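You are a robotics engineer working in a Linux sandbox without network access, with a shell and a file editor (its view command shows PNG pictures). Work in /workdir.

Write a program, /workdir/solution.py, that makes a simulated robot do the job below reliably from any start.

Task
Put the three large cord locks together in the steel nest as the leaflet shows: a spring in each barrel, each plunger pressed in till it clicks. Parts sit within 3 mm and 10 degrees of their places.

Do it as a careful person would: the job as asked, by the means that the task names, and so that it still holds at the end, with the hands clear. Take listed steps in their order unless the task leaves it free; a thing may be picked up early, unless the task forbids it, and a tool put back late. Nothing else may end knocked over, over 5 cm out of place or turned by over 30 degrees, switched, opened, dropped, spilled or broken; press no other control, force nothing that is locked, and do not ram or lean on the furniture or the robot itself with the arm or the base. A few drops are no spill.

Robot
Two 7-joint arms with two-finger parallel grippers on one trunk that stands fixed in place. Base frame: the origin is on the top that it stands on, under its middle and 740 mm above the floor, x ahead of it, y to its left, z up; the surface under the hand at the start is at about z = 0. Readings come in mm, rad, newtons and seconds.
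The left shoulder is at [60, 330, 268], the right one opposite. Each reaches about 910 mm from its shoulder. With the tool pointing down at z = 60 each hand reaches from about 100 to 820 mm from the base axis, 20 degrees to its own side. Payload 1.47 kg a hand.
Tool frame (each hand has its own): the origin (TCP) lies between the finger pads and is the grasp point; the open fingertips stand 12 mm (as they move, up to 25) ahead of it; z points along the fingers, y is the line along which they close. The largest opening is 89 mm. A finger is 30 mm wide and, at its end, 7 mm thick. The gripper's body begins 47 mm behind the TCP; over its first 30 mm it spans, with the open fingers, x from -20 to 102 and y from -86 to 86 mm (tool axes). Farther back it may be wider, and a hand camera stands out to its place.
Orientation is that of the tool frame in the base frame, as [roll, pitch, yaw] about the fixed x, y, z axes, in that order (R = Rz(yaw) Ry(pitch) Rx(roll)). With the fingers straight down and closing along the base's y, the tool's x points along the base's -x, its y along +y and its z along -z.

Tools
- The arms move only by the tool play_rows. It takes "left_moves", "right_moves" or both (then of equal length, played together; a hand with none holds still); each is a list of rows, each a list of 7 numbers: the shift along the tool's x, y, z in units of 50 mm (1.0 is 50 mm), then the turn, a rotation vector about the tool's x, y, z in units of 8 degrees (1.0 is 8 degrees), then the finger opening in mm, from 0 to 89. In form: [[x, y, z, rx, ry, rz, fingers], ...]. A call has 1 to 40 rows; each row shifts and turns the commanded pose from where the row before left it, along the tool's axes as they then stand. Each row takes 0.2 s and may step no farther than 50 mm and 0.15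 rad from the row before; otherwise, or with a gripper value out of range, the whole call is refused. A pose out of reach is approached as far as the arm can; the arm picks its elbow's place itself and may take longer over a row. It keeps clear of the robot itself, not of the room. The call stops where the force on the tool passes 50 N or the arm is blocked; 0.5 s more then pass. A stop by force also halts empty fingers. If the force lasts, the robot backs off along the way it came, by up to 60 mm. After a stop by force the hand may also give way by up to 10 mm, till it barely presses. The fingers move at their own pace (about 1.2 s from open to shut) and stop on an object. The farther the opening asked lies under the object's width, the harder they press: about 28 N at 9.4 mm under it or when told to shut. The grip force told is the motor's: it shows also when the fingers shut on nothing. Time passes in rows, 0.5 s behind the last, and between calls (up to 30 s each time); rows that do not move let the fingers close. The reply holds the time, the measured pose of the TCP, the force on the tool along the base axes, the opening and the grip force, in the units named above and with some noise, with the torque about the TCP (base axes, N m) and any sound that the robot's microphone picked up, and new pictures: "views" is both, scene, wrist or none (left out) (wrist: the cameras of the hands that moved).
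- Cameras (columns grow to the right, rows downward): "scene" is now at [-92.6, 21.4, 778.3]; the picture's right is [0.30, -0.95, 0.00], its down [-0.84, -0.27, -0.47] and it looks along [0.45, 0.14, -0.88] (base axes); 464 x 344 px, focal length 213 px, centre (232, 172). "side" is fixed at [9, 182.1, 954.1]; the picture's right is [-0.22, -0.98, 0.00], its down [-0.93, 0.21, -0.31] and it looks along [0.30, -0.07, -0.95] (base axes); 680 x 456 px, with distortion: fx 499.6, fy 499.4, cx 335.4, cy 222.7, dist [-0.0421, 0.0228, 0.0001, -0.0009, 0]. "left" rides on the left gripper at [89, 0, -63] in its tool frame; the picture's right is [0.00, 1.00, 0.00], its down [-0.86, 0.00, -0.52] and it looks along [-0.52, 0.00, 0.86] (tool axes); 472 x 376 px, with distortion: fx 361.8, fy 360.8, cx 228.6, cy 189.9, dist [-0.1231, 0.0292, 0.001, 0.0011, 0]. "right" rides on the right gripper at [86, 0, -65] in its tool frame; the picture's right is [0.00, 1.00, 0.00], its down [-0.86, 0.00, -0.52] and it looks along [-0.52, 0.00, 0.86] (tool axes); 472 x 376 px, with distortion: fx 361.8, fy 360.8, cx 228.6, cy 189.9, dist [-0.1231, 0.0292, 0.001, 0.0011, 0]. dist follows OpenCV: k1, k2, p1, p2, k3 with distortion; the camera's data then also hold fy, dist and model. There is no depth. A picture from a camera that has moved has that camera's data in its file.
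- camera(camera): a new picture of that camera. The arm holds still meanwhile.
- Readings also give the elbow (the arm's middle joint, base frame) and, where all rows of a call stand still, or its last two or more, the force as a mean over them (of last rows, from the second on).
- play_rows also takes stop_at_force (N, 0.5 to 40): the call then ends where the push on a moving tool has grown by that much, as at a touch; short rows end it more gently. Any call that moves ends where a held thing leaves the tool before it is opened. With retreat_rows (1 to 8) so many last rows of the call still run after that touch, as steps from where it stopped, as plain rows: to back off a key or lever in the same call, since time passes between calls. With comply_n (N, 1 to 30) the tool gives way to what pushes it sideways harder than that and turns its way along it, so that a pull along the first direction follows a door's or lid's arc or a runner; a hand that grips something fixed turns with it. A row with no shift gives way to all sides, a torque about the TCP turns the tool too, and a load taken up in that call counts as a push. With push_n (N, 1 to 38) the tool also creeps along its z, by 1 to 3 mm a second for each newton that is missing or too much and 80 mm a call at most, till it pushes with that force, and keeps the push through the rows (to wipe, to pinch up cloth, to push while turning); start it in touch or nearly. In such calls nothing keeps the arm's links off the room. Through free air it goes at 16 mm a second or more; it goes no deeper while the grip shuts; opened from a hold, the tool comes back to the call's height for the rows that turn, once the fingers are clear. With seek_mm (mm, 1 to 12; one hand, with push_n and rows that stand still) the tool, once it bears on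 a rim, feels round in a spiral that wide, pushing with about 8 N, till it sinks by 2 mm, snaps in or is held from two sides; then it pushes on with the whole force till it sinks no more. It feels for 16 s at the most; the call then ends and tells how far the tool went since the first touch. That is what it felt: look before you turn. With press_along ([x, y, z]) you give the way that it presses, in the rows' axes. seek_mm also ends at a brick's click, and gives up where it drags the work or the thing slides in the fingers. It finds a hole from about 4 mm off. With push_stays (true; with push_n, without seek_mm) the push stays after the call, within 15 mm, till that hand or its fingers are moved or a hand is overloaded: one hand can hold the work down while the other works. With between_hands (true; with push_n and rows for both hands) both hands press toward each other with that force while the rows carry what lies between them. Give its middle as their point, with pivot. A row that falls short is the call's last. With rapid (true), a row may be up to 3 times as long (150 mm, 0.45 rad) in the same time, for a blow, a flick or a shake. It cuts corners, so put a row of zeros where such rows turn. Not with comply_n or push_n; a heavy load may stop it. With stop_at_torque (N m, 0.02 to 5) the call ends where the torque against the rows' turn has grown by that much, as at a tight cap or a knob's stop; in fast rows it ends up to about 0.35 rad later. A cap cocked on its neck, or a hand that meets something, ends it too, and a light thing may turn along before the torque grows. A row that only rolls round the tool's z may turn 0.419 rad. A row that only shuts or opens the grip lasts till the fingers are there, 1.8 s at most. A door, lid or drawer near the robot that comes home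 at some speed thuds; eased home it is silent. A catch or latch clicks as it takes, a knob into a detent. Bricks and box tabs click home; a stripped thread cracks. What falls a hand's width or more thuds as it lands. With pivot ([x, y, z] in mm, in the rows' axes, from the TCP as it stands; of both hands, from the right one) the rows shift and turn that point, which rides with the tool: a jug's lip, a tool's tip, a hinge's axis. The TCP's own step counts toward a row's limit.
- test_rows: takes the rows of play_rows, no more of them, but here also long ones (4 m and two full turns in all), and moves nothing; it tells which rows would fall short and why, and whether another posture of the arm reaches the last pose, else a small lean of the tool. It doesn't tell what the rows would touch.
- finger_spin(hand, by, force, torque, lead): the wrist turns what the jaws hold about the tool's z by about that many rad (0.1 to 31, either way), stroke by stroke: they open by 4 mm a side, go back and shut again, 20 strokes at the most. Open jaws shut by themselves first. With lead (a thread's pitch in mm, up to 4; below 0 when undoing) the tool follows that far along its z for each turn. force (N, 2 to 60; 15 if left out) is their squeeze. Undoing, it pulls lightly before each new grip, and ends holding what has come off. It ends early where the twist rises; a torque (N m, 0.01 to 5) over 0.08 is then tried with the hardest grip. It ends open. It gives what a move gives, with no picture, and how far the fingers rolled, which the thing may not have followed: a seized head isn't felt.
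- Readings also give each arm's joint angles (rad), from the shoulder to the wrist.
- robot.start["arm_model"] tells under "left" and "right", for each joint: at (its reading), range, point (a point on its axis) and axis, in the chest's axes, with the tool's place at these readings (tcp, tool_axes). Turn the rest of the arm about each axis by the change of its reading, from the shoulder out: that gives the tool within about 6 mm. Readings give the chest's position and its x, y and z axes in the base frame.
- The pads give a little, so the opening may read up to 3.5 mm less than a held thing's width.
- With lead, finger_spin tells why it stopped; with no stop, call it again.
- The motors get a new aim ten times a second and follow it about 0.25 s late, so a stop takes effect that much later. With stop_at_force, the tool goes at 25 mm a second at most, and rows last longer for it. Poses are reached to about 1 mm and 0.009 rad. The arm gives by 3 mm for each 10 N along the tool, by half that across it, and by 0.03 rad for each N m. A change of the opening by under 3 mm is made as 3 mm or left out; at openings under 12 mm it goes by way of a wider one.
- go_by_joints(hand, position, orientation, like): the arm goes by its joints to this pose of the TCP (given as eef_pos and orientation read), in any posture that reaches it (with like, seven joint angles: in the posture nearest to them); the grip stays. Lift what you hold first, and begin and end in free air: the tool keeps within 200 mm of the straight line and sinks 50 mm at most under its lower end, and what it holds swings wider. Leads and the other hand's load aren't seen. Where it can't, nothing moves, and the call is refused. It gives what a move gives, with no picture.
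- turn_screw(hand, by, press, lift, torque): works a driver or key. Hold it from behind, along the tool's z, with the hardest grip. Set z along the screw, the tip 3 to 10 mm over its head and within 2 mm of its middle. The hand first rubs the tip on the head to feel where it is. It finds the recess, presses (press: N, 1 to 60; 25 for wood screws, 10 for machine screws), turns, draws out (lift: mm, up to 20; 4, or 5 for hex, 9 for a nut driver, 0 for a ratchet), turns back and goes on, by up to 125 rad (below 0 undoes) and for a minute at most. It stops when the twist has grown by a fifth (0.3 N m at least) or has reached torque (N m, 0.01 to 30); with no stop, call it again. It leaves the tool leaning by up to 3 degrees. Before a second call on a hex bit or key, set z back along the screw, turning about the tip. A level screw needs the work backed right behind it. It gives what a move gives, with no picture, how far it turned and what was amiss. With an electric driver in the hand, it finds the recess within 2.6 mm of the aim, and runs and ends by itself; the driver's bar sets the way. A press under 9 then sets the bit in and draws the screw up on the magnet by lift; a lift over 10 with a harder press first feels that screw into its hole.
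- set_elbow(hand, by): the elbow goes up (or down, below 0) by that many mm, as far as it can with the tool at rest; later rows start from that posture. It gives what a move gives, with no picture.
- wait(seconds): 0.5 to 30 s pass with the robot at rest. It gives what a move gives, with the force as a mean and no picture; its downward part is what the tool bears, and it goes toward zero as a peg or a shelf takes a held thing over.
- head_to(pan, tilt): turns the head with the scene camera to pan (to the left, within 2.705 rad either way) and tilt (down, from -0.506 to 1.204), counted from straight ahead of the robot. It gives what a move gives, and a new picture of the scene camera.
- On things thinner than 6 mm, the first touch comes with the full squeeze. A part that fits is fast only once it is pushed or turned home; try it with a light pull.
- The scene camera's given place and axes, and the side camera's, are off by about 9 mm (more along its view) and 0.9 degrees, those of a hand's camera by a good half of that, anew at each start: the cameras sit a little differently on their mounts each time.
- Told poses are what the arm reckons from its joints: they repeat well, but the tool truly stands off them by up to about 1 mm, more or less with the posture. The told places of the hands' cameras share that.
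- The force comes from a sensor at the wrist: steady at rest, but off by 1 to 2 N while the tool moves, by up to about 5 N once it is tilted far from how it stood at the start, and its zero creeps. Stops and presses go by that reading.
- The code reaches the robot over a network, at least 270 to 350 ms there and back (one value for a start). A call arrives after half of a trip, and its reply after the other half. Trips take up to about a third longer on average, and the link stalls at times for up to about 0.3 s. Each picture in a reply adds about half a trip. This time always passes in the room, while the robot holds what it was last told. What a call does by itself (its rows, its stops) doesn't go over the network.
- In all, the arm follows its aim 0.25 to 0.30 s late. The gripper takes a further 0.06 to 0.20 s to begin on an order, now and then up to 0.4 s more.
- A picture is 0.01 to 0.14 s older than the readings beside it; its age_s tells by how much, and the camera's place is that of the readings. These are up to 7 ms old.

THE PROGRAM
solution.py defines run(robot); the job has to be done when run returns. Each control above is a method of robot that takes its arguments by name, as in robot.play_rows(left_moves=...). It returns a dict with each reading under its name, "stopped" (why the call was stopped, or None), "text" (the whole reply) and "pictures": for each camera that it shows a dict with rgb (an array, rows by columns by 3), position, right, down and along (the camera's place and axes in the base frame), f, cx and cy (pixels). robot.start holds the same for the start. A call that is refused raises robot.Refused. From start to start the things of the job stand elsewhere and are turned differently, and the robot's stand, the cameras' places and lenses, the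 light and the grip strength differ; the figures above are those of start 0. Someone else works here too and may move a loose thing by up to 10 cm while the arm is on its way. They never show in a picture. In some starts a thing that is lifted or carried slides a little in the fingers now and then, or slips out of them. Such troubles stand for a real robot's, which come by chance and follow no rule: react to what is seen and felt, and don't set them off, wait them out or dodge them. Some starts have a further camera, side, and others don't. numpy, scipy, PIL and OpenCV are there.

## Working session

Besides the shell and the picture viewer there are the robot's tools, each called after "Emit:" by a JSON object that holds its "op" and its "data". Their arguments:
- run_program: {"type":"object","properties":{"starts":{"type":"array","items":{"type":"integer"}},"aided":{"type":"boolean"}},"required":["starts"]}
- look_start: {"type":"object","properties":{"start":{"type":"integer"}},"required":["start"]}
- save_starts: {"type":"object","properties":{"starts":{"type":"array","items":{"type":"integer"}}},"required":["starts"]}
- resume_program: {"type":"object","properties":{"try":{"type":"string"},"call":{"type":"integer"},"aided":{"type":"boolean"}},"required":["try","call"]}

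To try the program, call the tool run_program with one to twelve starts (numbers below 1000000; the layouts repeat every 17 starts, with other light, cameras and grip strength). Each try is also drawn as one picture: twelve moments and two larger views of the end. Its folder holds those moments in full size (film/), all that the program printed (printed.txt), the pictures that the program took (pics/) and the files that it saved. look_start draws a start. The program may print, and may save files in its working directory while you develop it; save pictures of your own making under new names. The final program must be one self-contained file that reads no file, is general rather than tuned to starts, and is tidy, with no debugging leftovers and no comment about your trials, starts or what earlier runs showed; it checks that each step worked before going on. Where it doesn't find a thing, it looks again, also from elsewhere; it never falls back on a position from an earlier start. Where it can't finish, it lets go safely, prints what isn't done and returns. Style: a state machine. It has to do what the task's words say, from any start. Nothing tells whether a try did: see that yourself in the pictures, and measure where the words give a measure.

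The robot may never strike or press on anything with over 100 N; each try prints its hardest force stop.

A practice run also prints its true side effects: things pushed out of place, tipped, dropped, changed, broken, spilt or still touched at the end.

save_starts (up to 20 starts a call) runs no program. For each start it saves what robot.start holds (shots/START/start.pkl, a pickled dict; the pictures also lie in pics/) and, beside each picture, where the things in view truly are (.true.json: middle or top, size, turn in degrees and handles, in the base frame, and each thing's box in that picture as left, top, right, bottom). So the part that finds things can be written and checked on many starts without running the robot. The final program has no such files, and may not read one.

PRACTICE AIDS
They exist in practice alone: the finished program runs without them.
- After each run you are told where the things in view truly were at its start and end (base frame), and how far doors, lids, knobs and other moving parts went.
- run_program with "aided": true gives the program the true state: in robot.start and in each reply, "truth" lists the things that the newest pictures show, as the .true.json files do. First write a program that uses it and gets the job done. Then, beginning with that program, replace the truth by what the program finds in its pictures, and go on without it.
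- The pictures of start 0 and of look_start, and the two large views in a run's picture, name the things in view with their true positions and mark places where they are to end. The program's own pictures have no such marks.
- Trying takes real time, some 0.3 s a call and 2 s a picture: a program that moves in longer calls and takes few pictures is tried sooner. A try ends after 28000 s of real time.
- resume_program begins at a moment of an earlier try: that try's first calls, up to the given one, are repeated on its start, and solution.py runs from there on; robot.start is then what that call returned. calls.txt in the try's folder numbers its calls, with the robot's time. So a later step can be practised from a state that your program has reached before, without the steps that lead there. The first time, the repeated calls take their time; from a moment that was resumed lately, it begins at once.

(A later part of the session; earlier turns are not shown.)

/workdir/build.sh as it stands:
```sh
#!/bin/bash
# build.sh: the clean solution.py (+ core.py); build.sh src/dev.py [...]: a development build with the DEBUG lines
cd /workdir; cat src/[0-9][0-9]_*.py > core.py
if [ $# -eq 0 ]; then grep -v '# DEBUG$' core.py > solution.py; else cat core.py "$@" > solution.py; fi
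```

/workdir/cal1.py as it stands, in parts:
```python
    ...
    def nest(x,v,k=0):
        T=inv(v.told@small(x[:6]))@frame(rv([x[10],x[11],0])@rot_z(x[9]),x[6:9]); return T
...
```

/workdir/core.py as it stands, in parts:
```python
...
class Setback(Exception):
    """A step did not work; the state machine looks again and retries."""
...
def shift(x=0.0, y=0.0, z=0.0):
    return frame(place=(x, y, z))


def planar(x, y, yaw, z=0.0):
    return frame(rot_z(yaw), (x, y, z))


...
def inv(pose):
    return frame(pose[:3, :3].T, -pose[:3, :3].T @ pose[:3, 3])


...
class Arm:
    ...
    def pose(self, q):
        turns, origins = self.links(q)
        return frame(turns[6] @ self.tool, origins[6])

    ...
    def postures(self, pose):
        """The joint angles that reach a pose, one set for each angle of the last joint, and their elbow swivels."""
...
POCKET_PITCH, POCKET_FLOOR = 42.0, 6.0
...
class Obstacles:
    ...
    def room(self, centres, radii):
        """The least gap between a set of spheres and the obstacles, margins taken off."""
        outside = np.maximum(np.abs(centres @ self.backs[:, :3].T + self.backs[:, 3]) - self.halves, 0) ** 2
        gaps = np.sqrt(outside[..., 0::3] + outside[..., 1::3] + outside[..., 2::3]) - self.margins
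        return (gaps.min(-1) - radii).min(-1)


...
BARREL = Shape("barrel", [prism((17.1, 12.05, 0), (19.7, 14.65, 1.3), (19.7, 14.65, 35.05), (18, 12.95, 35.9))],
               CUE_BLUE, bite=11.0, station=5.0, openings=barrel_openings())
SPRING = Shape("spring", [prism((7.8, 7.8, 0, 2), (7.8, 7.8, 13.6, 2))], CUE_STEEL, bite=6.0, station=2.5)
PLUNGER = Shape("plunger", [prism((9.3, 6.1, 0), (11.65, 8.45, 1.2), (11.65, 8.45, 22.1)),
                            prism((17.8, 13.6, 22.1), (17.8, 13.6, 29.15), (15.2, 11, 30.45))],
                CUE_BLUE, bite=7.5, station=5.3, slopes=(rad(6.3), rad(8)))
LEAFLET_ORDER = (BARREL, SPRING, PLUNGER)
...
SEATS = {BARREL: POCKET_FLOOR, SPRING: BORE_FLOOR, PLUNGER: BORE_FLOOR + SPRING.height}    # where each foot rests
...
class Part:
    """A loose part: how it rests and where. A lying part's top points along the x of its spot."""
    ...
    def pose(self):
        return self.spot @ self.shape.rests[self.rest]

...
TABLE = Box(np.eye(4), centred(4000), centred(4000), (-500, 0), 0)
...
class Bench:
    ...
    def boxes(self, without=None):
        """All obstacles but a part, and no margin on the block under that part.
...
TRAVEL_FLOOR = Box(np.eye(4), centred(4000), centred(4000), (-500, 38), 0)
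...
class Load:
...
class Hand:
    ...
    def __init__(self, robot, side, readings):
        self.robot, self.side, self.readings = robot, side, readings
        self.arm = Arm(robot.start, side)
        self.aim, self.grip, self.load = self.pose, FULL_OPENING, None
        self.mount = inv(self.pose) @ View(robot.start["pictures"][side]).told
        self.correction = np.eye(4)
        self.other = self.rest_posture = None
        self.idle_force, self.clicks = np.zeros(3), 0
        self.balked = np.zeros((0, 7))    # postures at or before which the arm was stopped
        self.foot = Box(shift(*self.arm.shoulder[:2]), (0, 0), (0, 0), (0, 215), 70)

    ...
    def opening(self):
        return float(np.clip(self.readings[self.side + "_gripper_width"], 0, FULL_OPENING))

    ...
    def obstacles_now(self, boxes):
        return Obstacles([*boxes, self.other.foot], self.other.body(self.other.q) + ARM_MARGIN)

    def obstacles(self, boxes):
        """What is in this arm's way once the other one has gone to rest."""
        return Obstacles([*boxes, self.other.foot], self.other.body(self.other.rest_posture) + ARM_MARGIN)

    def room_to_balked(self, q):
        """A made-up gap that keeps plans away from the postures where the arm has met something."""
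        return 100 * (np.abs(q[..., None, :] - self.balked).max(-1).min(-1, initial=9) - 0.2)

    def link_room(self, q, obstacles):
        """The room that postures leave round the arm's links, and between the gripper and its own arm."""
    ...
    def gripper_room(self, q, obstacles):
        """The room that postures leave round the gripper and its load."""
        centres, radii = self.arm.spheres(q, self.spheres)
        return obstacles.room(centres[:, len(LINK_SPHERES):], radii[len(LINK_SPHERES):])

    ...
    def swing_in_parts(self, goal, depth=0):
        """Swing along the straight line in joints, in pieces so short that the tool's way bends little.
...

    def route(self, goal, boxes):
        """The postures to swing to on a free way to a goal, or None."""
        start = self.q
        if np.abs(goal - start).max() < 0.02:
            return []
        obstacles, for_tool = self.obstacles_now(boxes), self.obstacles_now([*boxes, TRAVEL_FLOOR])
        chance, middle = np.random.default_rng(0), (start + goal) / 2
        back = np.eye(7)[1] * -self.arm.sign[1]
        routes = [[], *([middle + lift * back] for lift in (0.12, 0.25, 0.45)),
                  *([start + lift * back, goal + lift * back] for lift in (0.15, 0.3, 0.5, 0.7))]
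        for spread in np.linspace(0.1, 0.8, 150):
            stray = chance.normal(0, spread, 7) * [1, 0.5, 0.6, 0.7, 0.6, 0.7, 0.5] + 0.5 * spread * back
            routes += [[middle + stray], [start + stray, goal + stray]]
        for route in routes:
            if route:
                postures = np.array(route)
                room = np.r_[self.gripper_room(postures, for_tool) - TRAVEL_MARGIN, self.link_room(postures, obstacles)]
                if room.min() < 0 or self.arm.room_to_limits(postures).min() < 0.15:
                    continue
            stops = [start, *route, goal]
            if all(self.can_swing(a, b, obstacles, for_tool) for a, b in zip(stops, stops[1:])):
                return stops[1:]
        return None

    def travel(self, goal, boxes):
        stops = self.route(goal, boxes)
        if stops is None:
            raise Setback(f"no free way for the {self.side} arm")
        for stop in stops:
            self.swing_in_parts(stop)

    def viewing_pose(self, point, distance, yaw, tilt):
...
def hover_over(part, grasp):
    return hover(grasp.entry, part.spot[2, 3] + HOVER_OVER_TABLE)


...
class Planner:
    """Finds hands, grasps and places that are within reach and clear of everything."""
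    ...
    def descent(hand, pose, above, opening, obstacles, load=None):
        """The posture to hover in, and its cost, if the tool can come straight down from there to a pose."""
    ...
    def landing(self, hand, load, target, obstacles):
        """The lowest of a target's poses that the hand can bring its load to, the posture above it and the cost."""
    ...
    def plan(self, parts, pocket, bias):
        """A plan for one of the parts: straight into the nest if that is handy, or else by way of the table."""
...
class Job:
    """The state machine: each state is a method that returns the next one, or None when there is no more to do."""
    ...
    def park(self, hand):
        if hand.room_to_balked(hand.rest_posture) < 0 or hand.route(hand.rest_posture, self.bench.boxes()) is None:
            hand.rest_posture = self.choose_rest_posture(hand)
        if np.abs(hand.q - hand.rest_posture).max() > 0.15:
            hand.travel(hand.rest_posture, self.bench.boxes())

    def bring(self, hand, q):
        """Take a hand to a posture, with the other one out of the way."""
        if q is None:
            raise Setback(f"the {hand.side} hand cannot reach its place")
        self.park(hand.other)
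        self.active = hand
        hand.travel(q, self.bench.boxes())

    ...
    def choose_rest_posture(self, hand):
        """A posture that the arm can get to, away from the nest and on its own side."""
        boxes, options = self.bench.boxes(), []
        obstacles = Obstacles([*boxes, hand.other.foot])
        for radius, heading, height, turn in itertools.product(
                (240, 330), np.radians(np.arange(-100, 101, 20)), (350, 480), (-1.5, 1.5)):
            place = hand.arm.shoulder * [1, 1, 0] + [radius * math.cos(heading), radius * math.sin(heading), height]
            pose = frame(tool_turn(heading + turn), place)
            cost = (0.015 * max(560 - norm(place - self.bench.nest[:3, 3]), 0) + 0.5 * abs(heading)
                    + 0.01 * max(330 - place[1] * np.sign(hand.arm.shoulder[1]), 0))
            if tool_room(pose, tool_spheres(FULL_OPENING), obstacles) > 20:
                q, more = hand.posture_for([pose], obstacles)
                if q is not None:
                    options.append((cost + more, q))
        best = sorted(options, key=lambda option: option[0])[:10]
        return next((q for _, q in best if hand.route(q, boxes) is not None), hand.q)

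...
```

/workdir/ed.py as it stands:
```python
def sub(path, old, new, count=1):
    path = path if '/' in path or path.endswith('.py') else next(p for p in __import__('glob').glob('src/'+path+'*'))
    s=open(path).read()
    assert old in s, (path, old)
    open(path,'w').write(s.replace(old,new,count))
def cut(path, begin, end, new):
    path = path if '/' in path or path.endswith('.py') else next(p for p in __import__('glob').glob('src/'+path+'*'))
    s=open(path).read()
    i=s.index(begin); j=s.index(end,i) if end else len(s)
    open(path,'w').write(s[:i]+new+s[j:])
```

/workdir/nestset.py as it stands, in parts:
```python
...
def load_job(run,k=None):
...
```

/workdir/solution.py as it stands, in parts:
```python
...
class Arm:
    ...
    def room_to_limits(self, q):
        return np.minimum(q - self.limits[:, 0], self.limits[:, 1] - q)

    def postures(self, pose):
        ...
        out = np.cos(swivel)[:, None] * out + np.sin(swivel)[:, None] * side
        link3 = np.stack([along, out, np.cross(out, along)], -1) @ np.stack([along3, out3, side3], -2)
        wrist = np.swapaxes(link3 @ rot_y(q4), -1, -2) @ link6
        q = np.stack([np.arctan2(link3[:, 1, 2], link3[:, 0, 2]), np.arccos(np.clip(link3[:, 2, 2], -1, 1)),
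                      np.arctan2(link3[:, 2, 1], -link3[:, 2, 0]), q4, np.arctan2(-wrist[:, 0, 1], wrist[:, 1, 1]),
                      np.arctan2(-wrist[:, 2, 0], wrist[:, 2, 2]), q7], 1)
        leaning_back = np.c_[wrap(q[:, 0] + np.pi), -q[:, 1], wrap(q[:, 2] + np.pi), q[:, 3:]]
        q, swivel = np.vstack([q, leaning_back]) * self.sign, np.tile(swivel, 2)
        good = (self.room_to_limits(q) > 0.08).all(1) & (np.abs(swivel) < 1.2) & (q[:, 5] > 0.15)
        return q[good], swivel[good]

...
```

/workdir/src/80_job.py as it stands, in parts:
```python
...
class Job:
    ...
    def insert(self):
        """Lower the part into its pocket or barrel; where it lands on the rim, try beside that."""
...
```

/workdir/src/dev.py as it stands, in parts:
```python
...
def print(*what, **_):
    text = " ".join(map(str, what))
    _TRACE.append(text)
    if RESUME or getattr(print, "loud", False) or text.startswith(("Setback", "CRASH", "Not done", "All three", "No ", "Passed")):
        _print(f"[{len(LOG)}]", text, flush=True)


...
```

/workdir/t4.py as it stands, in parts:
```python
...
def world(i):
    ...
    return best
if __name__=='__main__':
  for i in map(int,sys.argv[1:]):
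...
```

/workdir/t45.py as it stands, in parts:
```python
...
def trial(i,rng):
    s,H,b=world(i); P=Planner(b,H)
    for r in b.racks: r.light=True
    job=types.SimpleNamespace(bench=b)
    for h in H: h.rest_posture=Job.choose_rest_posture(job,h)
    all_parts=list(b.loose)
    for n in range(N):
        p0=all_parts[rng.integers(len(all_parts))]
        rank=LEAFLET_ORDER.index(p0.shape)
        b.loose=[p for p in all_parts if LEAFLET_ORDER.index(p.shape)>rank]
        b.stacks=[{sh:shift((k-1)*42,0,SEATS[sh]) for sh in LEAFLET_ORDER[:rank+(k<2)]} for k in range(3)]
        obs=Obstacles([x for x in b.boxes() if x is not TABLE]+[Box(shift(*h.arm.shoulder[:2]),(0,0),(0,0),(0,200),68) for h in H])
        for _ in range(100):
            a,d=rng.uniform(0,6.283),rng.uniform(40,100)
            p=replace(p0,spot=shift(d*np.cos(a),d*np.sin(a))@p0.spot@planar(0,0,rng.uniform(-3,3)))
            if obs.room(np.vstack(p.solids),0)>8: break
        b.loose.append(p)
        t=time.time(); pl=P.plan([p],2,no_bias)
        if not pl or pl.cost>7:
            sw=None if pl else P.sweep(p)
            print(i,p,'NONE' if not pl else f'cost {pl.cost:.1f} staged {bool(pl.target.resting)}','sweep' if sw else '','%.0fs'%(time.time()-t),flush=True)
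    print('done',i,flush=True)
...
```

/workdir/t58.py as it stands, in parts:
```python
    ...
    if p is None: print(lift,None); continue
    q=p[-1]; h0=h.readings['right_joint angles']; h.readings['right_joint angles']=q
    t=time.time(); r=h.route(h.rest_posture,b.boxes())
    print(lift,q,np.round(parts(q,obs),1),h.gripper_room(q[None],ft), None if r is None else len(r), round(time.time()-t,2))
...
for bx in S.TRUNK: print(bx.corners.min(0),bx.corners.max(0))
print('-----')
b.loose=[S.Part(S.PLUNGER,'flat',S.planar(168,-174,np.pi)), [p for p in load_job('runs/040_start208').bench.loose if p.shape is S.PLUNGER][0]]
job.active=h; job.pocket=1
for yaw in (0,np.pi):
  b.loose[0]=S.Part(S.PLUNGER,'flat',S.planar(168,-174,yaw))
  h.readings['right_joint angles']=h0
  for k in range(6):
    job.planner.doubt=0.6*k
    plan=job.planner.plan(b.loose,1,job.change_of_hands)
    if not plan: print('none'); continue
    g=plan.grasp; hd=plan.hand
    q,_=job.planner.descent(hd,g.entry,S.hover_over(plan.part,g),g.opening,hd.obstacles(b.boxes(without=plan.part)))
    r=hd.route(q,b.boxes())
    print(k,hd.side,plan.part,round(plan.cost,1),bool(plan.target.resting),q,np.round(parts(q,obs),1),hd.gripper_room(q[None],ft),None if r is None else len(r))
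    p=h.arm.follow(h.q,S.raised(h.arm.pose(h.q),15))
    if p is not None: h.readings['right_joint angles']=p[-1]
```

```bash
cd /workdir && python3 - <<'E'
from ed import *
sub('60','''    def route(self, goal, boxes):
        """The postures to swing to on a free way to a goal, or None."""
        start = self.q
''','''    def route(self, start, goal, boxes):
        """The postures to swing to on a free way between two postures, or None."""
''')
sub('60','''        stops = self.route(goal, boxes)
        if stops is None:
            raise Setback(f"no free way for the {self.side} arm")
        for stop in stops:
            self.swing_in_parts(stop)
''','''        """Go to a posture, if need be by way of the rest; one that cannot be got to from there is given up."""
        legs = [self.route(self.q, goal, boxes)]
        if legs[0] is None:
            legs = [self.route(self.q, self.rest_posture, boxes), self.route(self.rest_posture, goal, boxes)]
            if legs[1] is None:
                self.balked = np.vstack([self.balked, goal])
        if None in legs:
            raise Setback(f"no free way for the {self.side} arm")
        for stop in itertools.chain(*legs):
            self.swing_in_parts(stop)
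''')
sub('60','# postures at or before which the arm was stopped','# postures that the arm could not get to or was stopped at')
sub('60','keeps plans away from the postures where the arm has met something.','keeps plans away from the postures where the arm has balked.')
sub('80','''        if hand.room_to_balked(hand.rest_posture) < 0 or hand.route(hand.rest_posture, self.bench.boxes()) is None:
            hand.rest_posture = self.choose_rest_posture(hand)
        if np.abs(hand.q - hand.rest_posture).max() > 0.15:
            hand.travel(hand.rest_posture, self.bench.boxes())
''','''        boxes = self.bench.boxes()
        if hand.room_to_balked(hand.rest_posture) < 0 or hand.route(hand.q, hand.rest_posture, boxes) is None:
            hand.rest_posture = self.choose_rest_posture(hand)
        if np.abs(hand.q - hand.rest_posture).max() > 0.15:
            hand.travel(hand.rest_posture, boxes)
''')
sub('80','hand.route(q, boxes) is not None','hand.route(hand.q, q, boxes) is not None')
E
./build.sh; cat t4.py | head -40; nproc
cat > t59.py <<'E'
"""Monte Carlo: routes between planned postures."""
from t4 import *
import types
def trial(i,rng):
    s,H,b=world(i); P=Planner(b,H)
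    for r in b.racks: r.light=True
    job=types.SimpleNamespace(bench=b)
    for h in H: h.rest_posture=Job.choose_rest_posture(job,h)
    for h in H: h.readings[h.side+'_joint angles']=h.rest_posture
    all_parts=list(b.loose); n=bad=via=0
    for _ in range(N):
        p0=all_parts[rng.integers(len(all_parts))]
        rank=LEAFLET_ORDER.index(p0.shape)
        b.loose=[p for p in all_parts if LEAFLET_ORDER.index(p.shape)>rank]
        b.stacks=[{sh:shift((k-1)*42,0,SEATS[sh]) for sh in LEAFLET_ORDER[:rank+(k<2)]} for k in range(3)]
        obs=Obstacles([x for x in b.boxes() if x is not TABLE]+[h.foot for h in H])
        for _ in range(100):
            a,d=rng.uniform(0,6.283),rng.uniform(0,100)
            p=replace(p0,spot=shift(d*np.cos(a),d*np.sin(a))@p0.spot@planar(0,0,rng.uniform(-3,3)))
            if obs.room(np.vstack(p.solids),0)>8: break
        b.loose.append(p)
        pl=P.plan([p],2,no_bias)
        if not pl: continue
        h,g=pl.hand,pl.grasp
        q1,_=P.descent(h,g.entry,hover_over(p,g),g.opening,h.obstacles(b.boxes(without=p)))
        b.loose.remove(p); h.load=None
        r1=h.route(h.rest_posture,q1,b.boxes())
        h.load=Load(p.shape,inv(g.pose)@p.pose,g.width); h.readings[h.side+'_gripper_width']=g.width
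        h.readings[h.side+'_joint angles']=q1
        _,q2,_=P.landing(h,h.load,pl.target,h.obstacles(b.boxes()))
        r2=h.route(q1,q2,b.boxes()) if q2 is not None else 'noq'
        r3=[h.route(q1,h.rest_posture,b.boxes()),h.route(h.rest_posture,q2,b.boxes())] if r2 is None else []
        h.load=None; h.readings[h.side+'_joint angles']=h.rest_posture; h.readings[h.side+'_gripper_width']=60
        n+=1
        if r1 is None or r2 is None or r2=='noq':
            print(i,h.side,p,f'cost {pl.cost:.1f}','to',r1 is not None,'carry',r2 if r2=='noq' else r2 is not None,[r is not None for r in r3],np.round(q1,2),q2 is not None and np.round(q2,2),flush=True)
    print('done',i,n,flush=True)
N=25
if __name__=='__main__':
    for i in map(int,sys.argv[1:]): trial(i,np.random.default_rng(i))
E
time (seq 0 16 | xargs -P 4 -n 1 timeout 500 python3 t59.py)
```

```text
from stats import *
import core,time,types,sys
class R:
    Refused=RuntimeError
def world(i):
    s=pickle.load(open(f'shots/{i}/start.pkl','rb')); r=R(); r.start=s; rd=dict(s)
    H=[Hand(r,h,rd) for h in SIDES]; H[0].other,H[1].other=H[1],H[0]
    b=Bench(nest_true(i),(-620,620,400)); seen=[]
    for t in truth(i)+truth(i+17):
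        c=np.array(t['centre']); n=t['name'].split()[-1]; y=rad(t['yaw'])
        if any(n==m and norm(c-d)<5 for m,d in seen): continue
        seen.append((n,c))
        if n=='leaflet': b.leaflet=planar(c[0],c[1],y)@shift(y=-96.5)
        elif n=='rack': b.racks.append(Box(planar(c[0],c[1],y),centred(t['size'][0]),centred(t['size'][1]),(0,18),0.6))
        elif n=='barrel': b.loose.append(Part(BARREL,'upright' if t['tilt']<20 else 'edge',planar(c[0],c[1],y)))
        elif n=='spring':
            if c[2]<10: b.loose.append(Part(SPRING,'upright',planar(c[0],c[1],0)))
        else: b.loose.append(Part(PLUNGER,'flat',planar(c[0],c[1],y-np.pi/2)))
    return s,H,b
def rest_posture(hand,b):
    obstacles=Obstacles(b.boxes()+[hand.other.foot]); best=None
    for radius,az,z in itertools.product((260,330),np.radians(np.arange(-100,101,20)),(330,)):
        p=hand.arm.shoulder*[1,1,0]+[radius*math.cos(az),radius*math.sin(az),z]
        for dy in (-1.5,1.5):
            pose=frame(tool_turn(az+dy),p)
            if tool_room(pose,tool_spheres(89),obstacles)<15: continue
            q,c=hand.posture_for([pose],obstacles)
            if q is None: continue
            c+=0.02*max(480-norm(p[:2]-b.nest[:2,3]),0)+0.02*max(330-p[1]*np.sign(hand.arm.shoulder[1]),0)+0.3*abs(az)
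            if best is None or c<best[0]: best=c,q,p
    return best
if __name__=='__main__':
  for i in map(int,sys.argv[1:]):
    s,H,b=world(i); P=Planner(b,H)
    for h in H:
        c,h.rest_posture,p=rest_posture(h,b); print(i,h.side,'rest',p.round(),round(c,2),end=' | ')
    print(len(b.loose))
    for shape in LEAFLET_ORDER:
        for k,p in enumerate([p for p in b.loose if p.shape is shape]):
            t=time.time(); pl=P.plan([p],k%3,lambda h,g:0)
2
done 3 25
done 0 25
done 2 25
done 1 24
done 7 25
done 6 23
done 4 25
9 right plunger (flat) at (404, -207) cost 1.5 to False carry True [] [ 2.24  0.07 -1.39  2.73 -1.38  0.9   2.64] [ 1.14  0.17 -0.04  2.28 -0.82  0.61 -1.38]
9 right plunger (flat) at (491, -178) cost 1.2 to False carry True [] [ 0.91  0.15 -0.84  2.61  1.94  0.84 -2.6 ] [ 1.4   0.18 -0.31  2.28 -0.76  0.58 -1.42]
done 5 22
9 right plunger (flat) at (360, -221) cost 3.4 to False carry True [] [ 1.07  1.12 -1.27  1.85  0.89  2.1   2.8 ] [ 1.14  0.17 -0.04  2.28 -0.82  0.61 -1.38]
done 8 25
done 9 25
11 right plunger (flat) at (480, -218) cost 1.9 to False carry True [] [ 1.3   0.32 -1.36  2.58  1.64  1.   -2.44] [ 1.43  0.19 -0.3   2.3  -1.01  0.63 -1.16]
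done 10 24
done 11 25
done 13 25
done 15 25
done 12 25
done 14 25
done 16 24
real	1m59.137s
user	3m33.434s
sys	0m3.031s
```

```bash
cd /workdir && cat > t60.py <<'E'
from t4 import *
import types
np.set_printoptions(precision=2,suppress=True,linewidth=200)
for i,qs in ((9,([2.24,0.07,-1.39,2.73,-1.38,0.9,2.64],[0.91,0.15,-0.84,2.61,1.94,0.84,-2.6],[1.07,1.12,-1.27,1.85,0.89,2.1,2.8])),(11,([1.3,0.32,-1.36,2.58,1.64,1.,-2.44],))):
    s,H,b=world(i); b.loose=[]
    job=types.SimpleNamespace(bench=b)
    for h in H: h.rest_posture=Job.choose_rest_posture(job,h)
    for h in H: h.readings[h.side+'_joint angles']=h.rest_posture
    h=H[1]; print(i,'nest',b.nest[:3,3],'rest',h.rest_posture,h.arm.pose(h.rest_posture)[:3,3], 'leaflet',b.leaflet[:3,3])
    h.readings['right_gripper_width']=60
    for q in map(np.array,qs):
        t=time.time(); r=h.route(h.rest_posture,q,b.boxes()); print(q,r,time.time()-t)
        path=np.linspace(h.rest_posture,q,21)
        obs=h.obstacles_now(b.boxes()); ft=h.obstacles_now([*b.boxes(),TRAVEL_FLOOR])
        print('  link',h.link_room(path,obs).round(0)); print('  grip',h.gripper_room(path,ft).round(0))
E
python3 t60.py
```

```text
9 nest [358. 125.   0.] rest [-0.17 -0.82  0.1   2.35  0.07  1.61 -1.74] [ 299.93 -330.01  350.  ] leaflet [505.56 208.63   0.  ]
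[ 2.24  0.07 -1.39  2.73 -1.38  0.9   2.64] None 0.6184611320495605
  link [ 31.   5. -19. -38. -54. -66. -75. -79. -80. -77. -70. -61. -49. -35. -20.  -3.  14.  31.  45.  39.  33.]
  grip [ 83.  78.  76.  78.  84.  90.  92.  96. 102. 110.  90.  73.  57.  42.  30.  20.  14.  10.   9.  12.  16.]
[ 0.91  0.15 -0.84  2.61  1.94  0.84 -2.6 ] None 0.266446590423584
  link [ 31.  17.   5.  -6. -15. -23. -30. -35. -38. -40. -40. -39. -36. -32. -26. -19. -11.  -1.   9.  21.  34.]
  grip [ 83.  93. 104. 114. 120. 126. 132. 137. 142. 147. 151. 154. 157. 158. 153. 133. 110.  87.  63.  41.  20.]
[ 1.07  1.12 -1.27  1.85  0.89  2.1   2.8 ] None 0.8080568313598633
  link [ 31.  13.  -1. -13. -22. -27. -28. -26. -20. -13.  -8.  -3.   4.  11.  20.  29.  41.  55.  71.  80.  73.]
  grip [ 83.  82.  82.  86.  87.  88.  90.  93.  97. 100. 104.  96.  89.  82.  61.  46.  37.  27.  20.  17.  17.]
11 nest [358. 125.   0.] rest [-0.17 -0.82  0.1   2.35  0.07  1.61 -1.74] [ 300. -330.  350.] leaflet [521.56  98.37   0.  ]
[ 1.3   0.32 -1.36  2.58  1.64  1.   -2.44] None 0.26468992233276367
  link [ 31.  12.  -4. -18. -30. -39. -45. -49. -51. -50. -47. -41. -34. -24. -13.   0.  14.  22.  19.  16.  13.]
  grip [ 83.  88.  95. 101. 105. 109. 113. 118. 123. 127. 130. 133. 132. 113.  93.  74.  56.  40.  28.  20.  16.]
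```

```bash
cd /workdir && python3 - <<'E'
from ed import *
sub('60','''        routes = [[], *([middle + lift * back] for lift in (0.12, 0.25, 0.45)),
                  *([start + lift * back, goal + lift * back] for lift in (0.15, 0.3, 0.5, 0.7))]
        for spread in np.linspace(0.1, 0.8, 150):
            stray = chance.normal(0, spread, 7) * [1, 0.5, 0.6, 0.7, 0.6, 0.7, 0.5] + 0.5 * spread * back
            routes += [[middle + stray], [start + stray, goal + stray]]
''','''        routes = [[], *([middle + lift * back] for lift in (0.12, 0.25, 0.45)),
                  *([start + lift * back, goal + lift * back] for lift in (0.15, 0.3, 0.5, 0.7))]
        for spread in np.linspace(0.1, 0.8, 150):
            stray = chance.normal(0, spread, 7) * [1, 0.5, 0.6, 0.7, 0.6, 0.7, 0.5] + 0.5 * spread * back
            mixed = np.where(chance.random(7) < 0.5, start, goal) + 0.3 * stray
            routes += [[middle + stray], [start + stray, goal + stray], [mixed]]
''')
E
./build.sh; python3 t60.py | grep -v "link\|grip"; sed -i 's/h.route(h.rest_posture,b.boxes())/h.route(h.q,h.rest_posture,b.boxes())/; s/r=hd.route(q,b.boxes())/r=hd.route(hd.q,q,b.boxes()); print("   from rest",hd.route(hd.rest_posture,q,b.boxes()))/' t58.py;  python3 t58.py | sed -n '/-----/,$p' | tail -12
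```

```text
9 nest [358. 125.   0.] rest [-0.17 -0.82  0.1   2.35  0.07  1.61 -1.74] [ 299.93 -330.01  350.  ] leaflet [505.56 208.63   0.  ]
[ 2.24  0.07 -1.39  2.73 -1.38  0.9   2.64] None 0.9253106117248535
[ 0.91  0.15 -0.84  2.61  1.94  0.84 -2.6 ] None 0.5579893589019775
[ 1.07  1.12 -1.27  1.85  0.89  2.1   2.8 ] None 1.4647858142852783
11 nest [358. 125.   0.] rest [-0.17 -0.82  0.1   2.35  0.07  1.61 -1.74] [ 300. -330.  350.] leaflet [521.56  98.37   0.  ]
[ 1.3   0.32 -1.36  2.58  1.64  1.   -2.44] [array([ 0.3 ,  0.06,  0.21,  2.33,  1.63,  1.63, -2.5 ]), array([ 1.3 ,  0.32, -1.36,  2.58,  1.64,  1.  , -2.44])] 0.4669358730316162
   from rest [array([-2.03, -0.39, -0.01,  1.63, -0.45,  1.87,  1.64]), array([-2.04,  0.44, -1.86,  3.07, -0.48,  1.01,  2.62])]
0 right plunger (flat) at (168, -174) 2.3 False [-2.04  0.44 -1.86  3.07 -0.48  1.01  2.62] [ 57.1  28.9 101.5] [14.39] 2
   from rest [array([-2.03, -0.39, -0.01,  1.63, -0.45,  1.87,  1.64]), array([-2.04,  0.44, -1.86,  3.07, -0.48,  1.01,  2.62])]
1 right plunger (flat) at (168, -174) 2.8 False [-2.04  0.44 -1.86  3.07 -0.48  1.01  2.62] [ 57.1  28.9 101.5] [14.39] 2
   from rest [array([-2.03, -0.39, -0.01,  1.63, -0.45,  1.87,  1.64]), array([-2.04,  0.44, -1.86,  3.07, -0.48,  1.01,  2.62])]
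2 right plunger (flat) at (168, -174) 2.7 False [-2.04  0.44 -1.86  3.07 -0.48  1.01  2.62] [ 57.1  28.9 101.5] [14.39] 2
   from rest [array([-2.03, -0.39, -0.01,  1.63, -0.45,  1.87,  1.64]), array([-2.04,  0.44, -1.86,  3.07, -0.48,  1.01,  2.62])]
3 right plunger (flat) at (168, -174) 2.5 False [-2.04  0.44 -1.86  3.07 -0.48  1.01  2.62] [ 57.1  28.9 101.5] [14.39] 2
   from rest [array([-2.03, -0.39, -0.01,  1.63, -0.45,  1.87,  1.64]), array([-2.04,  0.44, -1.86,  3.07, -0.48,  1.01,  2.62])]
4 right plunger (flat) at (168, -174) 2.7 False [-2.04  0.44 -1.86  3.07 -0.48  1.01  2.62] [ 57.1  28.9 101.5] [14.39] 2
   from rest [array([-2.03, -0.39, -0.01,  1.63, -0.45,  1.87,  1.64]), array([-2.04,  0.44, -1.86,  3.07, -0.48,  1.01,  2.62])]
5 right plunger (flat) at (168, -174) 4.3 False [-2.04  0.44 -1.86  3.07 -0.48  1.01  2.62] [ 57.1  28.9 101.5] [14.39] 2
```

```bash
cd /workdir && python3 - <<'E'
from ed import *
sub('60','''            mixed = np.where(chance.random(7) < 0.5, start, goal) + 0.3 * stray
            routes += [[middle + stray], [start + stray, goal + stray], [mixed]]
''','''            routes += [[middle + stray], [start + stray, goal + stray]]
''')
s=open('t58.py').read()
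s=s[:s.index("print('-----')")]+'''
print('-----')
job.active=h; job.pocket=1
b.loose=[S.Part(S.PLUNGER,'flat',S.planar(168,-174,np.pi)), [p for p in load_job('runs/040_start208').bench.loose if p.shape is S.PLUNGER][0]]
h.readings['right_joint angles']=h0
for hh in job.hands: hh.swing_in_parts=lambda q:print('   swing',q)
for k in range(8):
    job.planner.doubt=0.6*k
    plan=job.planner.plan(b.loose,1,job.change_of_hands)
    g=plan.grasp; hd=plan.hand
    q,_=job.planner.descent(hd,g.entry,S.hover_over(plan.part,g),g.opening,hd.obstacles(b.boxes(without=plan.part)))
    print(k,hd.side,plan.part,round(plan.cost,1),bool(plan.target.resting),q)
    try: job.bring(hd,q); break
    except S.Setback as e: print(e)
'''
open('t58.py','w').write(s)
E
./build.sh; python3 t58.py | sed -n '/-----/,$p' | tail -22
```

```text
-----
0 right plunger (flat) at (168, -174) 2.3 False [-2.04  0.44 -1.86  3.07 -0.48  1.01  2.62]
   swing [ 0.56 -0.27  0.13  2.88 -0.59  1.76  2.35]
   swing [-0.29 -0.36 -0.04  1.66 -0.02  1.84  1.66]
   swing [-0.65 -0.69  0.06  1.56 -0.14  2.35  1.39]
   swing [-2.4   0.12 -1.76  2.96 -0.61  1.52  2.35]
   swing [-2.04  0.44 -1.86  3.07 -0.48  1.01  2.62]
```

```bash
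cd /workdir && cp bak/src_run039/60_hand.py bak/src_run039/80_job.py src/ && python3 - <<'E'
from ed import *
sub('60','''        stops = self.route(goal, boxes)
        if stops is None:
''','''        """Go to a posture; if there is no way there, though the arm is free to move, later plans shun it."""
        stops = self.route(goal, boxes)
        if stops is None:
            if self.route(self.rest_posture, boxes) is not None:
                self.balked = np.vstack([self.balked, goal])
''')
sub('60','# postures at or before which the arm was stopped','# postures that the arm was stopped at or could not get to')
sub('60','keeps plans away from the postures where the arm has met something.','keeps plans away from the postures where the arm has balked.')
sub('20','''        good = (self.room_to_limits(q) > 0.08).all(1) & (np.abs(swivel) < 1.2) & (q[:, 5] > 0.15)
''','''        wound_round_foot = np.abs(q[:, 0] + q[:, 2]) > np.pi
        good = (self.room_to_limits(q) > 0.08).all(1) & (np.abs(swivel) < 1.2) & (q[:, 5] > 0.15) & ~wound_round_foot
''')
E
./build.sh; sed -i 's/h.route(h.q,h.rest_posture,b.boxes())/h.route(h.rest_posture,b.boxes())/' t58.py; python3 t58.py | sed -n '/-----/,$p' | tail -22; python3 - <<'E'
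import sys; sys.path.insert(0,'/workdir')
from nestset import *
j=load_job('runs/040_start208'); print([h.arm.sign for h in j.hands])
E
python3 lint.py 120; diff bak/solution_run039.py solution.py
```

```text
-----
0 right plunger (flat) at (168, -174) 3.3 False [ 1.08 -1.01  1.8   3.08  0.41  0.99  1.98]
   swing [ 1.08 -1.01  1.8   3.08  0.41  0.99  1.98]
[array([-1.,  1., -1.,  1., -1.,  1., -1.]), array([1., 1., 1., 1., 1., 1., 1.])]
unused local no_bias _grasp
unused local no_bias _hand
unused def __str__
unused local change_of_hands _grasp
undefined set() 2431 lines
266c266,267
<         good = (self.room_to_limits(q) > 0.08).all(1) & (np.abs(swivel) < 1.2) & (q[:, 5] > 0.15)
---
>         wound_round_foot = np.abs(q[:, 0] + q[:, 2]) > np.pi
>         good = (self.room_to_limits(q) > 0.08).all(1) & (np.abs(swivel) < 1.2) & (q[:, 5] > 0.15) & ~wound_round_foot
1076c1077
<         self.balked = np.zeros((0, 7))    # postures at or before which the arm was stopped
---
>         self.balked = np.zeros((0, 7))    # postures that the arm was stopped at or could not get to
1221c1222
<         """A made-up gap that keeps plans away from the postures where the arm has met something."""
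---
>         """A made-up gap that keeps plans away from the postures where the arm has balked."""
1317a1319
>         """Go to a posture; if there is no way there, though the arm is free to move, later plans shun it."""
1319a1322,1323
>             if self.route(self.rest_posture, boxes) is not None:
>                 self.balked = np.vstack([self.balked, goal])
```

```bash
cd /workdir && python3 - <<'E'
import pickle
sn=pickle.load(open('runs/040_start208/snaps.pkl','rb'))
print([(k,n) for k,(n,d) in sn.items()][:6])
E
cat > src/h9.py <<'E'
RESUME = ("040_start208", FIRST)


def HOOK(job):
    b = job.bench
    job.hands[0].readings.update(job.robot.start)
    for h in job.hands:
        h.aim, h.grip = h.pose, h.opening
    job.hands[0].rest_posture = job.hands[0].q
    job.active = job.hands[1]
    for p in range(3):
        for s in (BARREL, SPRING) + ((PLUNGER,) if p == 0 else ()):
            b.stacks[p][s] = shift((p - 1) * POCKET_PITCH, 0, SEATS[s])
    job.clicked = {0}
    b.loose = [Part(PLUNGER, 'flat', planar(168, -174, np.pi)), [p for p in b.loose if p.shape is PLUNGER][0]]
    return "choose"
E
```

```text
[(0, 'locate'), (2, 'survey'), (21, 'choose'), (24, 'take'), (28, 'carry'), (31, 'insert')]
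```

```bash
cd /workdir && sed -i 's/FIRST/21/' src/h9.py && ./build.sh src/dev.py src/h9.py
```

```text
(no output)
```

Emit:
{"op": "resume_program", "data": {"try": "039_start208", "call": 184}}

```text
start 208: the program ran to its end; ended at 591 s after 201 calls; force stops 0; side effects: none; picture: runs/042_start208/film.png
truly, at the start (base frame, mm): large lock barrel middle [356.0, -184.0, 18.0], turned -87.0 degrees; large lock barrel middle [181.0, 124.0, 18.0], turned -179.0 degrees; large lock barrel middle [163.0, -186.0, 18.0], turned -164.0 degrees; large lock spring middle [308.0, -251.0, 7.0], turned -126.0 degrees; large lock plunger middle [208.0, -10.0, 6.0], turned -180.0 degrees; large lock plunger middle [201.0, -160.0, 6.0], turned 171.0 degrees; large lock plunger middle [191.0, -271.0, 6.0], turned -113.0 degrees; leaflet middle [494.0, -207.0, 133.0], turned -94.0 degrees; barrel rack middle [268.0, 15.0, 9.0], turned -90.0 degrees; plunger rack middle [268.0, -365.0, 9.0], turned -90.0 degrees
truly, at the end (base frame, mm): large lock barrel middle [258.0, -175.0, 24.0], turned -90.0 degrees; large lock barrel middle [258.0, -217.0, 24.0], turned -90.0 degrees; large lock barrel middle [258.0, -133.0, 24.0], turned -90.0 degrees; large lock plunger middle [258.0, -133.0, 40.0], turned -89.0 degrees; large lock plunger middle [258.0, -175.0, 40.0], turned -92.0 degrees; large lock plunger middle [258.0, -217.0, 40.0], turned -89.0 degrees
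[21] == approach call 21 t=352 right plunger (flat) at (168, -174) cost 1.7/0.3 tilt 63 pocket 1
[21] Setback in approach: no free way for the right arm
[21] == recover call 21 t=352
[22] == look_round call 22 t=354
[22] == approach call 22 t=354 right plunger (flat) at (168, -174) cost 3.2/0.3 tilt 63 pocket 1
[93] == take call 93 t=406
[145] grip 18.5 1.7 [ 1.3  -0.04 -1.32] [-1.1  2.   0.1]
[146] == carry call 146 t=449
[146] Setback in carry: no free way for the right arm
[146] == recover call 146 t=449
[147] == carry call 147 t=451
[147] Setback in carry: no free way for the right arm
[147] == recover call 147 t=451
[148] == carry call 148 t=453
[152] load 0.96 [ 0.45 -0.15  0.08]
[152] nest [-1.12  0.1   0.04]
[152] == insert call 152 t=462
[154] insert False [-0.79 -0.02 -0.06] [0.7 0.2 0.1]
[154] == leave_in_place call 154 t=469
[157] == press call 157 t=473
[162] touched True 55.5
[163]    lean [0.28 0.85 0.34] [-0.2 -0.1  5.7]
[164]    lean [1.28 1.25 0.04] [-1.2 -0.5 13.2]
[165]    lean [ 1.58  1.55 -0.26] [-2.7 -2.2 22.4]
[166]    [call 166 heard: snap]
[166]    lean [ 1.48  1.35 -1.16] [-3.5 -2.3 27. ]
[168] == approach call 168 t=489 left plunger (flat) at (192, -272) cost 5.4/2.1 tilt 20 STAGED pocket 2
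[173] == take call 173 t=501
[178] grip 31.2 0.9 [ 0.6  -0.29 -0.96] [ 0.2 -0.4  0.2]
[179] == carry call 179 t=514
[183] == set_down call 183 t=518
[185] set down at [-0.16 -0.14  0.57]
[188] == approach call 188 t=529 right plunger (flat) at (167, -205) cost 3.0/0.0 tilt 55 pocket 2
[194] == take call 194 t=541
[199] grip 17.9 2.0 [ 1.84 -0.5  -0.84] [ 1.2  1.  -0.5]
[200] == carry call 200 t=554
[205] load 0.88 [ 0.09 -0.08 -0.32]
[205] nest [-0.4   0.66  0.58]
[205] == insert call 205 t=561
[207] insert False [ 0.65 -0.   -0.3 ] [ 0.9  0.2 -0.4]
[207] == leave_in_place call 207 t=568
[210] == press call 210 t=572
[215] touched True 54.9
[216]    lean [ 0.61  0.57 -0.2 ] [-0.9 -0.2  6.6]
[217]    lean [ 1.61  1.27 -0.5 ] [-1.9 -0.9 12.9]
[218]    [call 218 heard: snap]
[218]    lean [ 1.71  0.77 -1.4 ] [-4.1 -1.4 20.9]
[220] == put_away call 220 t=587
[220] == withdraw call 220 t=587
[222] All three cord locks are together.
```

```bash
cd /workdir && python3 - <<'E'
import pickle,numpy as np,collections,glob
np.set_printoptions(precision=2,suppress=True,linewidth=200)
s,log=pickle.load(open('runs/042_start208/log.pkl','rb'))
for i,(n,a,r) in enumerate(log,1):
    if 22<=i<=32 or 88<=i<=98 or 136<=i<=152:
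        print(i,n,np.array(a.get('like',[])), r[:150] if isinstance(r,str) else (np.array(r['right_joint angles']),r['right_eef_pos']))
# elbow angles in all earlier logs: accepted and refused swings
acc=[];ref=[]
for f in glob.glob('runs/0[34]*/log.pkl'):
    if f.startswith('runs/042'): continue
    try: s,log=pickle.load(open(f,'rb'))
    except Exception as e: continue
    for n,a,r in log:
        if n=='go_by_joints': (ref if isinstance(r,str) else acc).append(a['like'][3])
bins=[0,2.5,2.7,2.8,2.9,2.95,3.0,3.05,3.2]
print(bins);print(np.histogram(acc,bins)[0],np.histogram(ref,bins)[0])
E
```

```text
22 play_rows [] (array([ 1.09, -0.56,  0.03,  2.91, -0.15,  1.1 , -0.36]), [166.9, -179.5, 100.1])
23 go_by_joints [-0.03 -0.89  0.07  2.8   0.02  1.37 -0.39] (array([-0.02, -0.88,  0.06,  2.79,  0.02,  1.38, -0.38]), [254.9, -324.4, 197.9])
24 go_by_joints [-0.04 -1.34  1.84  2.96  0.58  1.26  1.95] it found no way there; nothing moved
25 go_by_joints [-0.03 -1.11  0.95  2.88  0.3   1.32  0.79] (array([-0.03, -1.1 ,  0.95,  2.88,  0.29,  1.31,  0.79]), [233.7, -256.6, 156.2])
26 go_by_joints [-0.04 -1.34  1.84  2.96  0.58  1.26  1.95] it found no way there; nothing moved
27 go_by_joints [-0.03 -1.22  1.39  2.92  0.44  1.28  1.37] it found no way there; nothing moved
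28 go_by_joints [-0.03 -1.16  1.17  2.9   0.37  1.3   1.08] (array([-0.02, -1.13,  1.15,  2.9 ,  0.34,  1.29,  1.1 ]), [229.5, -261.7, 137.8])
29 go_by_joints [-0.03 -1.22  1.39  2.92  0.44  1.28  1.37] it found no way there; nothing moved
30 play_rows [] (array([ 0.05, -0.96,  1.23,  2.94,  0.18,  1.2 ,  1.62]), [227.3, -275.7, 120.7])
31 go_by_joints [-0.04 -1.34  1.84  2.96  0.58  1.26  1.95] it found no way there; nothing moved
32 go_by_joints [ 0.01 -1.15  1.54  2.95  0.38  1.23  1.79] it found no way there; nothing moved
88 go_by_joints [ 1.35 -0.7   1.29  3.06 -0.01  1.07  2.32] it found no way there; nothing moved
89 play_rows [] (array([ 1.68, -0.39,  0.75,  3.03, -0.44,  1.16,  2.67]), [98.7, -179.8, 83.8])
90 go_by_joints [ 1.08 -1.01  1.8   3.08  0.41  0.99  1.98] it found no way there; nothing moved
91 play_rows [] (array([ 1.52, -0.2 ,  0.72,  3.04, -0.76,  1.17,  2.84]), [144.7, -173.6, 76.5])
92 play_rows [] (array([ 1.52, -0.2 ,  0.72,  3.04, -0.76,  1.17,  2.84]), [144.8, -173.9, 76.5])Traceback (most recent call last):
  File "<stdin>", line 6, in <module>
KeyError: 'right_joint angles'
```

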